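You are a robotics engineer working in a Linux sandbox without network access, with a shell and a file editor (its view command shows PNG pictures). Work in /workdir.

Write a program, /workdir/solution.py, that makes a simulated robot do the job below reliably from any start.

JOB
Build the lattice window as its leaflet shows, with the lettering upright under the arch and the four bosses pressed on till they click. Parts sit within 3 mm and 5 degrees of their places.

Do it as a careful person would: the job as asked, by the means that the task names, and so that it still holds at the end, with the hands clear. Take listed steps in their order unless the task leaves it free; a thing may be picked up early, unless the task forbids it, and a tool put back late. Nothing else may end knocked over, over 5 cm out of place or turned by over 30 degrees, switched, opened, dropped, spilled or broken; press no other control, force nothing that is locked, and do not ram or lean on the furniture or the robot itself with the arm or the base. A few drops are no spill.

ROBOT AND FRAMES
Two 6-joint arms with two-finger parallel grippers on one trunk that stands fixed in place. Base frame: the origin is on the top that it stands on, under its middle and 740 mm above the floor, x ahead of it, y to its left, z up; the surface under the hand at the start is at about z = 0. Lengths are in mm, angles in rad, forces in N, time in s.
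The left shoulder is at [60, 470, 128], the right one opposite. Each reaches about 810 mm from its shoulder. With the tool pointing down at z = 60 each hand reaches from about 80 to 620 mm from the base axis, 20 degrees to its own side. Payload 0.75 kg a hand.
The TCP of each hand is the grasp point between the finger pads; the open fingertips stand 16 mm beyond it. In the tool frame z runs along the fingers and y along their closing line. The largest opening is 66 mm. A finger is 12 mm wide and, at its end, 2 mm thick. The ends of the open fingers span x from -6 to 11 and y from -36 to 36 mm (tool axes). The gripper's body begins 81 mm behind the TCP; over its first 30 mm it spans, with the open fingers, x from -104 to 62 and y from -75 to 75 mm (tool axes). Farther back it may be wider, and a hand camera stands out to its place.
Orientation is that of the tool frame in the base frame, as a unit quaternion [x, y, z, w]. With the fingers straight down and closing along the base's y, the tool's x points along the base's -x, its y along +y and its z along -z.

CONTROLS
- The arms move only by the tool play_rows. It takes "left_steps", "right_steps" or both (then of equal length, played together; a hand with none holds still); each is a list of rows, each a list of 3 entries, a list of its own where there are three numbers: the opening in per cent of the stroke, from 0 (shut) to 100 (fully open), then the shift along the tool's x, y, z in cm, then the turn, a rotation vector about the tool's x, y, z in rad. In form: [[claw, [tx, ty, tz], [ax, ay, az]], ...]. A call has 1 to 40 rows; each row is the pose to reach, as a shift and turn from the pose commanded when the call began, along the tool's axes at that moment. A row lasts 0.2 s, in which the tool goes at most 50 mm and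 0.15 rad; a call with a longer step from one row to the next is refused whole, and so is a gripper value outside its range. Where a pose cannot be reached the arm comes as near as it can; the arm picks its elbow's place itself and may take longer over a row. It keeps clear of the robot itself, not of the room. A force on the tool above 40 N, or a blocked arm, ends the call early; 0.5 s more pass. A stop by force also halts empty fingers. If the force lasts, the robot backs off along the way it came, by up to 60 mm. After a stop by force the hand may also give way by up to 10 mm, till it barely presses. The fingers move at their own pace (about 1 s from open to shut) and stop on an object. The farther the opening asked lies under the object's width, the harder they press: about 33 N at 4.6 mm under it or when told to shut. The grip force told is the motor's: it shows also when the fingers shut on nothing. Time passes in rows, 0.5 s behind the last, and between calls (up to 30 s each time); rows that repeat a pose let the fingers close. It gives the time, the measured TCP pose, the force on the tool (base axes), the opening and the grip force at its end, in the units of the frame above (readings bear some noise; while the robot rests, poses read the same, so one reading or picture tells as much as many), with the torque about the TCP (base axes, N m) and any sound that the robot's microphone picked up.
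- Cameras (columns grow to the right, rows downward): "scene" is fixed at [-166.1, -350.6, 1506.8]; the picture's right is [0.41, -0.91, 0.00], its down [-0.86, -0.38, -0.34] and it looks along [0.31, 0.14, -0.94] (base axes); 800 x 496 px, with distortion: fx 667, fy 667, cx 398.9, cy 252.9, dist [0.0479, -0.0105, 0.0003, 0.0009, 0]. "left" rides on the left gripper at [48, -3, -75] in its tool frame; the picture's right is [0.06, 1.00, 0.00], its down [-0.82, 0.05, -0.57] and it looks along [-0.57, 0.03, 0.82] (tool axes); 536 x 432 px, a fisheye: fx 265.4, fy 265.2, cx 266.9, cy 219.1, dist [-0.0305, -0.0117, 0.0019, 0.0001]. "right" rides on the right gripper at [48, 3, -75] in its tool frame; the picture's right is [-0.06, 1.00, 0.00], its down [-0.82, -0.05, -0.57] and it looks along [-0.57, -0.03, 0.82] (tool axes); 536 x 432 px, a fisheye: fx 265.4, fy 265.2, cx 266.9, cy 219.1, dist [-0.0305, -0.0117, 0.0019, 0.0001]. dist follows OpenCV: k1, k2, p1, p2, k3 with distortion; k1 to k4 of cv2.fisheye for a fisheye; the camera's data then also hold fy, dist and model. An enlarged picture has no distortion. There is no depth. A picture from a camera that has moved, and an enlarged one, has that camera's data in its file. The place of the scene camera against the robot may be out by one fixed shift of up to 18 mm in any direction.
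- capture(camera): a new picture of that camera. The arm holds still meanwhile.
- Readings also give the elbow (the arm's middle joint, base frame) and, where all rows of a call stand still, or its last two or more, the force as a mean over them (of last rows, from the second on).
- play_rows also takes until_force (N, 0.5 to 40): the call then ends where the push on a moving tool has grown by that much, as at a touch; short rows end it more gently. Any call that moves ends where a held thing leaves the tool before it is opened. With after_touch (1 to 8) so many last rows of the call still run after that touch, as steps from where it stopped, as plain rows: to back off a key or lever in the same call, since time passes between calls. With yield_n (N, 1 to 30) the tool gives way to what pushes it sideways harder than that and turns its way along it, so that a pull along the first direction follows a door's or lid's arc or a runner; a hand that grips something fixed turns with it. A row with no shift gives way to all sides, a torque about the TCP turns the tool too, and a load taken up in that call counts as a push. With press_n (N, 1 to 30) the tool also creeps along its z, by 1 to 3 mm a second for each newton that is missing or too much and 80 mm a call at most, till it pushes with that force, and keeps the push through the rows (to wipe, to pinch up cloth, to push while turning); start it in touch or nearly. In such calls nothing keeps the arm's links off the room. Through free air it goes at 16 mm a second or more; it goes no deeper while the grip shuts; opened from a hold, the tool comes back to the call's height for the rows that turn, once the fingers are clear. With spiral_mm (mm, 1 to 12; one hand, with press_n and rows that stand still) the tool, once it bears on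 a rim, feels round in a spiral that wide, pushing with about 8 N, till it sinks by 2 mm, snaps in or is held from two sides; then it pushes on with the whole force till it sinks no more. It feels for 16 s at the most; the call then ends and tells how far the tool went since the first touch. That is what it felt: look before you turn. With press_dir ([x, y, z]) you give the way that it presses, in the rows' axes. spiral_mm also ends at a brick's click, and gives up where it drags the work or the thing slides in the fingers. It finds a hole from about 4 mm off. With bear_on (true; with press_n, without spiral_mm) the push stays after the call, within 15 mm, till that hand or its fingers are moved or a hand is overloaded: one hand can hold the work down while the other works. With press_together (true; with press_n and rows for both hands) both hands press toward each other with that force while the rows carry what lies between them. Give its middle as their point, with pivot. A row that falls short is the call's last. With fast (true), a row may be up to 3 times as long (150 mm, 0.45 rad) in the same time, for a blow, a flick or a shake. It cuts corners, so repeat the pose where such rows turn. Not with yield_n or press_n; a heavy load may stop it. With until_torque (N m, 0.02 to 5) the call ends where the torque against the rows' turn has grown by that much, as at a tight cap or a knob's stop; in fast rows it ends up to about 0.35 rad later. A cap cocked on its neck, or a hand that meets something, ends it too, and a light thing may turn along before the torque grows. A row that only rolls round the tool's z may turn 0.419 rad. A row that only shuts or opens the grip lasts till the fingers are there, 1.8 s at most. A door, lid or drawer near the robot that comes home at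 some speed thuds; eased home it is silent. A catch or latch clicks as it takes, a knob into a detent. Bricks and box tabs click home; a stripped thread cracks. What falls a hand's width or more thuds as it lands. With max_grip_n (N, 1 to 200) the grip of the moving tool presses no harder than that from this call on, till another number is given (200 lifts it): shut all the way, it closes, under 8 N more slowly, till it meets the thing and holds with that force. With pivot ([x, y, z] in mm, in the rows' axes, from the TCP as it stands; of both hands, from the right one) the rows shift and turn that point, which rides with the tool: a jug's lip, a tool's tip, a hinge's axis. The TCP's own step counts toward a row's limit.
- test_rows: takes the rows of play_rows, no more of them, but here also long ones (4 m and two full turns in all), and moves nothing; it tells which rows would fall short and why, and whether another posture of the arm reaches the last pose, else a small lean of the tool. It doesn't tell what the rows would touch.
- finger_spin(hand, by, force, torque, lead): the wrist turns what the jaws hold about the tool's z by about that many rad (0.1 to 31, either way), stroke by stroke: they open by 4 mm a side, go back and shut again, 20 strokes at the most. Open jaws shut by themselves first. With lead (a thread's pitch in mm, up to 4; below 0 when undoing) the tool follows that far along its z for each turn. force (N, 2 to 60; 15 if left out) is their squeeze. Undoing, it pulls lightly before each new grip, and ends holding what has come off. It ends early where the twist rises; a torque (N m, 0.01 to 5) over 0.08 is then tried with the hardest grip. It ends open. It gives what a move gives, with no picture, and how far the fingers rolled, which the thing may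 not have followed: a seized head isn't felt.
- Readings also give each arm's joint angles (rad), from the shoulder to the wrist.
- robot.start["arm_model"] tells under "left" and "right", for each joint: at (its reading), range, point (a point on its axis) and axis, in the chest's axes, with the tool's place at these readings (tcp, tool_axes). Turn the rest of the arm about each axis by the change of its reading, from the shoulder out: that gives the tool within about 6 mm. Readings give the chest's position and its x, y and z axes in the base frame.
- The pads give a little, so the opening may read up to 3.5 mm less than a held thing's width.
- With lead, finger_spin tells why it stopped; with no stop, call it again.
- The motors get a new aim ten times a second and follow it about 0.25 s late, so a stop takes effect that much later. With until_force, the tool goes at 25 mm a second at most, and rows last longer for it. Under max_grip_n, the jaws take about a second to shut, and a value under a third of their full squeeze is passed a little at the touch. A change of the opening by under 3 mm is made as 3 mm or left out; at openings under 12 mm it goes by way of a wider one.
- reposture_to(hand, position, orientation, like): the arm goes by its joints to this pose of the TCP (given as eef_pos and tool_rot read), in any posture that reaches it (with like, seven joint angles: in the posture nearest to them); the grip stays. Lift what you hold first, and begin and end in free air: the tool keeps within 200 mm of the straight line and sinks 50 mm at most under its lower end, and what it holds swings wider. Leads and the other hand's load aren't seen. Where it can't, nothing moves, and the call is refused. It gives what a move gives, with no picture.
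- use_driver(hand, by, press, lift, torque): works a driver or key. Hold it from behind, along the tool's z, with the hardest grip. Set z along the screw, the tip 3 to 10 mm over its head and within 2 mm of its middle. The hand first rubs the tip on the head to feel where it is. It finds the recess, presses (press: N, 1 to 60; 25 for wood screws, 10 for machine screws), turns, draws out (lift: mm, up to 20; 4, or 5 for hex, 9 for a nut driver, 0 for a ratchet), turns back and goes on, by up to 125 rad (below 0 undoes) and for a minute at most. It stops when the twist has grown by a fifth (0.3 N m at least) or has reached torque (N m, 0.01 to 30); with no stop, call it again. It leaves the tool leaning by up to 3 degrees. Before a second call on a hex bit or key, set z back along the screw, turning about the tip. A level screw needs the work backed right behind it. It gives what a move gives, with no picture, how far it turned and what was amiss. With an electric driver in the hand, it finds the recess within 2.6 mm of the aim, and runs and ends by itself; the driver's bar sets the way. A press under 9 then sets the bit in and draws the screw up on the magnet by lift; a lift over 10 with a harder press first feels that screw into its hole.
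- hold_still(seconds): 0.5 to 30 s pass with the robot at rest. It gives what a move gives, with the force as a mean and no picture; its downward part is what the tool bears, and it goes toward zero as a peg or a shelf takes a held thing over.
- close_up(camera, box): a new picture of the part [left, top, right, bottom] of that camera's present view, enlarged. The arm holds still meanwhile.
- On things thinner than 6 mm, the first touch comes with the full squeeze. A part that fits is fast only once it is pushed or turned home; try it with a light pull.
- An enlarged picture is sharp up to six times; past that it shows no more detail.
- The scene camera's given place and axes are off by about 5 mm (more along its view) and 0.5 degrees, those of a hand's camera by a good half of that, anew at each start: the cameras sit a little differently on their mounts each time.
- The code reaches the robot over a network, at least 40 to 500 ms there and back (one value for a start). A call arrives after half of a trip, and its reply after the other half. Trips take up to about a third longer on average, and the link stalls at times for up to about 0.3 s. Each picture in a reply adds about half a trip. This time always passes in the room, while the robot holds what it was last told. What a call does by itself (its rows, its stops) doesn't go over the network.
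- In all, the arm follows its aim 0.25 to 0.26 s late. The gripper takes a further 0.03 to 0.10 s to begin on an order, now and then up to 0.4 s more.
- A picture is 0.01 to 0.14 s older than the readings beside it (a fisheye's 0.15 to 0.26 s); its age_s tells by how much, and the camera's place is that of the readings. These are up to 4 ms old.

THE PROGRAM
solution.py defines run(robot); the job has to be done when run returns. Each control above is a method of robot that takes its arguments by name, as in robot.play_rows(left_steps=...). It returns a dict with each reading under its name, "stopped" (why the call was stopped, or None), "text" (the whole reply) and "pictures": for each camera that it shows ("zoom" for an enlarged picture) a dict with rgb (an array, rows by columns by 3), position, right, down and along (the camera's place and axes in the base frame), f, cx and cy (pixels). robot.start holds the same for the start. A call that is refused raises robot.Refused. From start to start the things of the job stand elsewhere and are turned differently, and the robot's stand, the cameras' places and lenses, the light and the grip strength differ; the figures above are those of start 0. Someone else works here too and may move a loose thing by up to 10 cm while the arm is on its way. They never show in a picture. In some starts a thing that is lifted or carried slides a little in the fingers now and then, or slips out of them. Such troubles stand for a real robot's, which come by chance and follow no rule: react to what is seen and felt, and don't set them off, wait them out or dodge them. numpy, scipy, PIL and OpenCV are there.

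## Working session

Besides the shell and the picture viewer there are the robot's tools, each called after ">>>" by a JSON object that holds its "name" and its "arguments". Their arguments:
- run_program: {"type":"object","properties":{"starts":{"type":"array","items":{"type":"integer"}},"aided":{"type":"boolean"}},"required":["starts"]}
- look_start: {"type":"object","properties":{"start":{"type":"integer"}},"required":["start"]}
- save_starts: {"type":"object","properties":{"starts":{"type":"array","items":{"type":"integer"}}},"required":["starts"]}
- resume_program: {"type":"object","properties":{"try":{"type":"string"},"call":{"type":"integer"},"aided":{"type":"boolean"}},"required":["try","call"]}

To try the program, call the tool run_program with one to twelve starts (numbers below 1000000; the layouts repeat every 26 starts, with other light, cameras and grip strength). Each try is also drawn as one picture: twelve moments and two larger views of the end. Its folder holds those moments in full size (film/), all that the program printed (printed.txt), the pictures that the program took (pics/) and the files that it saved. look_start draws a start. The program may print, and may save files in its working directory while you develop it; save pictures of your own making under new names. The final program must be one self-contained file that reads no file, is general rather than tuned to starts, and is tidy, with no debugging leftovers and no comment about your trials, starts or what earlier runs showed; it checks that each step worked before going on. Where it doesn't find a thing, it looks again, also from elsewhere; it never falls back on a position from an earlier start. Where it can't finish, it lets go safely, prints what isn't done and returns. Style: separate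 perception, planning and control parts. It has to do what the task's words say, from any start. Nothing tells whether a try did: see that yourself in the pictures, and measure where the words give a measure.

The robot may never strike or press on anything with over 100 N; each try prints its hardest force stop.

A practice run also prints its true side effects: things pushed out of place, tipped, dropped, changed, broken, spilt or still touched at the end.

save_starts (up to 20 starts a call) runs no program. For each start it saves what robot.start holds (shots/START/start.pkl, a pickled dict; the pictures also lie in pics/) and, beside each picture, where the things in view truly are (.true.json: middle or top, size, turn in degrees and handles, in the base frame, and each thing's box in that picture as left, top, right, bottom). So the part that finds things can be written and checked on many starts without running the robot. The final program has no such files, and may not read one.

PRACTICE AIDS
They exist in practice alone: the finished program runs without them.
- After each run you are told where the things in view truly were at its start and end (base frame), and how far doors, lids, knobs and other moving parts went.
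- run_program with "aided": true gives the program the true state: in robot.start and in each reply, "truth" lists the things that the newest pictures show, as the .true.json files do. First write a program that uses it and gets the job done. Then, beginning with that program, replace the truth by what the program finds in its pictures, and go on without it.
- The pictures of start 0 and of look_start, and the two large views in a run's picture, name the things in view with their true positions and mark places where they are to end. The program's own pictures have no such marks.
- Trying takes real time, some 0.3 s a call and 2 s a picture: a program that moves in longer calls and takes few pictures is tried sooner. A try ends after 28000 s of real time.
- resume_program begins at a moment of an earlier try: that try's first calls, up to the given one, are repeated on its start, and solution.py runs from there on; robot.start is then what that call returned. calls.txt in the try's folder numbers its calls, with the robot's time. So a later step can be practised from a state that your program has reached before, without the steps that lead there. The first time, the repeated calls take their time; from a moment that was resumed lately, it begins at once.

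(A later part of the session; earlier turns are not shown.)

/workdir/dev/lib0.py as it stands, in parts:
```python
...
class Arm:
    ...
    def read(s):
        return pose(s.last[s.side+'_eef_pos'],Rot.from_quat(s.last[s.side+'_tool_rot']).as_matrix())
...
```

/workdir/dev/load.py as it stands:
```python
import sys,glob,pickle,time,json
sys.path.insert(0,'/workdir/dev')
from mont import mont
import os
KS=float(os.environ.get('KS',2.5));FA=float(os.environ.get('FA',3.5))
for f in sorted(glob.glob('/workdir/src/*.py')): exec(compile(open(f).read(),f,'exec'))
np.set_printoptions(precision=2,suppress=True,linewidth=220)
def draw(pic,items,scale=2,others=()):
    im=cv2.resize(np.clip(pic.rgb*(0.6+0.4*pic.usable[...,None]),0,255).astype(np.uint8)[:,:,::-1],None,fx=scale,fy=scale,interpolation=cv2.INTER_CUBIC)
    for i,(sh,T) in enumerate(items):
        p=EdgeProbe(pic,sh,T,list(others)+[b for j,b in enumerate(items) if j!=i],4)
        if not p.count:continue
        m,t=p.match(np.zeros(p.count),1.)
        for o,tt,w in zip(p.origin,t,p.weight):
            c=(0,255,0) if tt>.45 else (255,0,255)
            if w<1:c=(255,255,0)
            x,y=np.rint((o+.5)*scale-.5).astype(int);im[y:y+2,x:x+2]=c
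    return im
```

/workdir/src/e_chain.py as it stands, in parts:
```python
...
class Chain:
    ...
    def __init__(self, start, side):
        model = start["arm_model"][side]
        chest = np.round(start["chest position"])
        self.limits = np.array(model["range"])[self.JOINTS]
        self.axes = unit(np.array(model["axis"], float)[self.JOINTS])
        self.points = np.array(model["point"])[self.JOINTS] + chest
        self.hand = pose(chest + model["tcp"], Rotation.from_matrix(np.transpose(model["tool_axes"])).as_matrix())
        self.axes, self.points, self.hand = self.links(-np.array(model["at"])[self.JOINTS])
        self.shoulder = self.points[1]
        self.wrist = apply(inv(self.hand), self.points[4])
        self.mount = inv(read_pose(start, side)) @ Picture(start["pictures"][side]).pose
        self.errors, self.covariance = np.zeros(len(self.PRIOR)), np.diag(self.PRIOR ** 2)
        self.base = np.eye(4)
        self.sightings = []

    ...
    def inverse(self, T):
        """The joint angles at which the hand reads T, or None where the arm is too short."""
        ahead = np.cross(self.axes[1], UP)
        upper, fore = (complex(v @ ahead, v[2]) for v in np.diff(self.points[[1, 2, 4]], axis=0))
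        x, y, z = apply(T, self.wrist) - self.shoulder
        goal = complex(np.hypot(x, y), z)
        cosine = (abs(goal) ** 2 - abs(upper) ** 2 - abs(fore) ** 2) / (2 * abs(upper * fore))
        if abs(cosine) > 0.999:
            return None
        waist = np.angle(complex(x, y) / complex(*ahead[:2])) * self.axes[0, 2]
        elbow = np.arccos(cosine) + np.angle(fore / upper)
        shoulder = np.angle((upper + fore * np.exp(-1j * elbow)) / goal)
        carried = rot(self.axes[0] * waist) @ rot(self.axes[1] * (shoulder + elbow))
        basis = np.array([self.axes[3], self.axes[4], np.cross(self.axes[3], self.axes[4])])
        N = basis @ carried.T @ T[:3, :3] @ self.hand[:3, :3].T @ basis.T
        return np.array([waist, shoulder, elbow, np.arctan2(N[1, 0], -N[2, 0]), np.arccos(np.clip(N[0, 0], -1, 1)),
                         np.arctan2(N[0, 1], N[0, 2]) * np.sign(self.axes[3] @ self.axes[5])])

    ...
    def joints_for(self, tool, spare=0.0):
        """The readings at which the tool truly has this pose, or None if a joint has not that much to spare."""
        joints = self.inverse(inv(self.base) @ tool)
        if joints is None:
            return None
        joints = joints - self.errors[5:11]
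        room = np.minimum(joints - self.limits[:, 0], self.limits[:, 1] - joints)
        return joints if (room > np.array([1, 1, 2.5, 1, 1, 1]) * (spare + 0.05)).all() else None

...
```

View /workdir/dev/a.jpg

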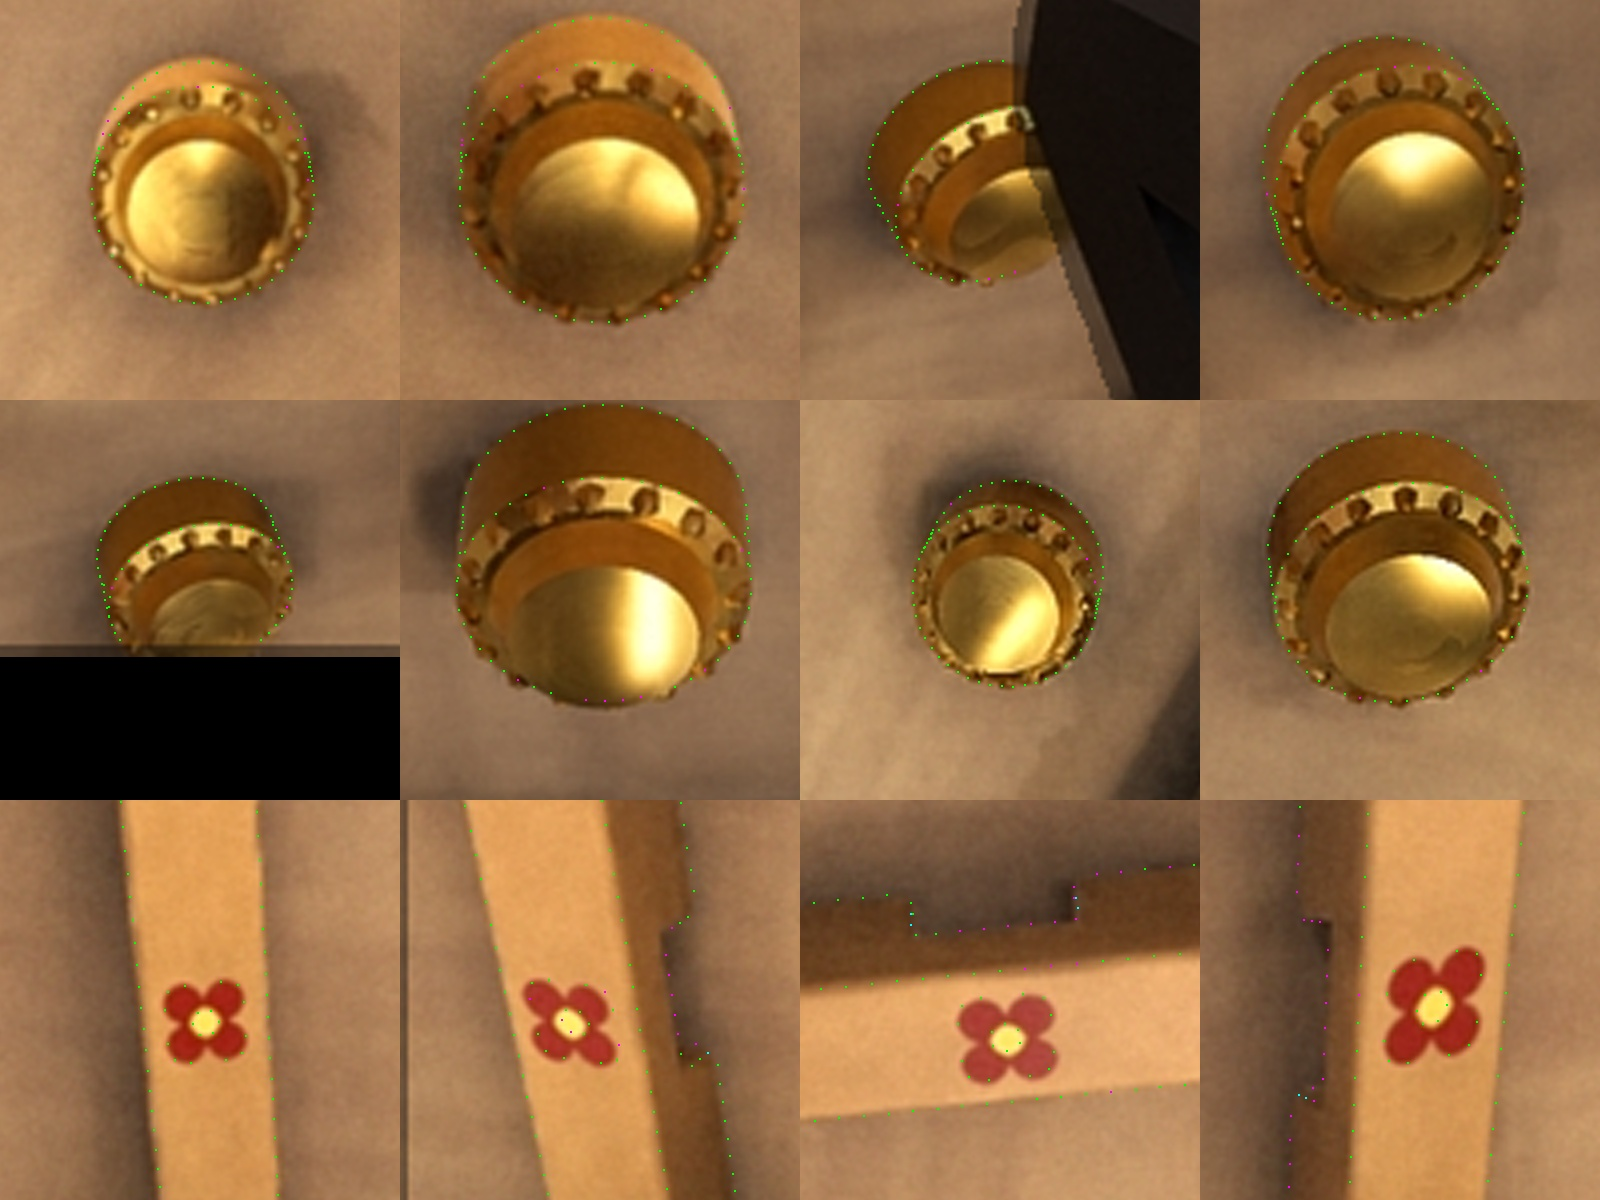

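```bash
cd /workdir && python3 - <<'E'
p='/workdir/src/e_chain.py';s=open(p).read()
s=s.replace('''        """The joint angles at which the hand reads T, or None where the arm is too short."""
        ahead = np.cross(self.axes[1], UP)
        upper, fore = (complex(v @ ahead, v[2]) for v in np.diff(self.points[[1, 2, 4]], axis=0))
''','''        """The joint angles at which the hand reads T; the elbow is straight where the arm is too short."""
        upper, fore = self.bones
''')
s=s.replace('''        if abs(cosine) > 0.999:
            return None
''','').replace("complex(*ahead[:2])","complex(*self.ahead[:2])").replace("np.arccos(cosine)","np.arccos(np.clip(cosine, -1, 1))")
s=s.replace('''        joints = self.inverse(inv(self.base) @ tool)
        if joints is None:
            return None
        joints = joints - self.errors[5:11]
''','''        joints = self.inverse(inv(self.base) @ tool) - self.errors[5:11]
''')
s=s.replace('''        self.shoulder = self.points[1]
''','''        self.shoulder, self.ahead = self.points[1], np.cross(self.axes[1], UP)
        self.bones = [complex(v @ self.ahead, v[2]) for v in np.diff(self.points[[1, 2, 4]], axis=0)]
        self.limits[2, 0] = np.angle(self.bones[1] / self.bones[0])
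''')
open(p,'w').write(s)
E
rm dev/a.jpg; python3 dev/t5.py
```

```text
0 left 0.0022 0.012
[[ 0.73  0.72  0.81  0.74  0.72  0.79  0.8   0.75  0.73  0.73  0.81  0.8   0.74]
 [51.75  0.89  5.71  3.53  0.88  1.44  0.97  0.83  0.84  1.03  0.62  0.65  1.14]
 [23.93  6.37  7.28  5.24  1.16  7.1   0.82  1.08  1.07  1.2   0.61  1.08  2.14]] 2.0267038345336914
   mount [-2.78 -0.86  3.01] [-1.69  4.41 -0.39] [0.59 0.52 1.15]
0 right 0.0012 0.004
[[ 0.74  0.71  0.68  0.68  0.71  0.75  0.74  0.73  0.77  0.77  0.71  0.79  0.68]
 [46.11  3.34  2.18  3.65  0.77  0.79  0.76  0.74  0.67  0.61  0.87  0.65  0.61]
 [ 9.08  0.2   0.71  1.18  0.29  0.68  1.1   0.44  0.43  0.3   0.53  0.27  0.23]] 2.0847184658050537
   mount [ 1.38 -0.34 -0.84] [-1.64 -5.07  0.29] [0.18 0.18 0.81]
4 left 0.002 0.073
[[ 0.76  0.79  0.81  0.87  0.86  0.82  0.85  0.84  0.77  0.76  0.81  0.85  0.79]
 [47.98  3.64  2.67  2.96  0.75  0.87  0.73  0.67  0.67  0.75  0.57  0.6   0.77]
 [16.2   2.77  2.12  3.13  0.35  0.5   0.52  0.87  0.53  0.39  0.52  0.33  0.83]] 1.7553181648254395
   mount [3.44 3.16 1.76] [-1.65 -2.44  0.24] [0.37 0.37 0.96]
4 right 0.002 0.025
[[ 0.79  0.75  0.71  0.71  0.76  0.76  0.77  0.77  0.76  0.75  0.74  0.84  0.74]
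 [47.9   3.78  2.38  3.6   0.76  0.79  0.77  0.72  0.65  0.62  0.77  0.63  0.6 ]
 [ 6.31  3.06  2.07  1.44  0.35  0.22  0.84  0.3   0.66  0.3   0.91  0.28  0.49]] 1.8597548007965088
   mount [ 0.64  3.58 -3.53] [1.41 1.25 0.7 ] [0.18 0.18 0.84]
7 left 0.0014 0.063
[[ 0.68  0.67  0.7   0.72  0.74  0.72  0.72  0.73  0.64  0.66  0.68  0.73  0.7 ]
 [47.95  3.36  2.79  2.96  0.79  0.98  0.76  0.7   0.7   0.82  0.59  0.62  0.82]
 [12.75  5.57  4.89  2.53  0.85  1.04  1.36  0.93  1.28  1.03  0.69  0.56  0.79]] 1.9184951782226562
   mount [3.67 4.18 1.13] [ 2.19  1.48 -0.03] [0.41 0.42 1.19]
7 right 0.002 0.034
[[ 0.76  0.74  0.72  0.72  0.74  0.79  0.78  0.78  0.76  0.73  0.74  0.84  0.73]
 [47.96  3.87  2.36  3.61  0.76  0.8   0.77  0.72  0.65  0.62  0.77  0.63  0.6 ]
 [ 7.26  1.91  1.02  0.47  0.39  0.32  0.31  0.21  0.42  0.78  2.02  0.51  0.3 ]] 1.8140714168548584
   mount [-1.22  2.98 -1.23] [-0.82 -2.25  0.29] [0.18 0.19 0.85]
```

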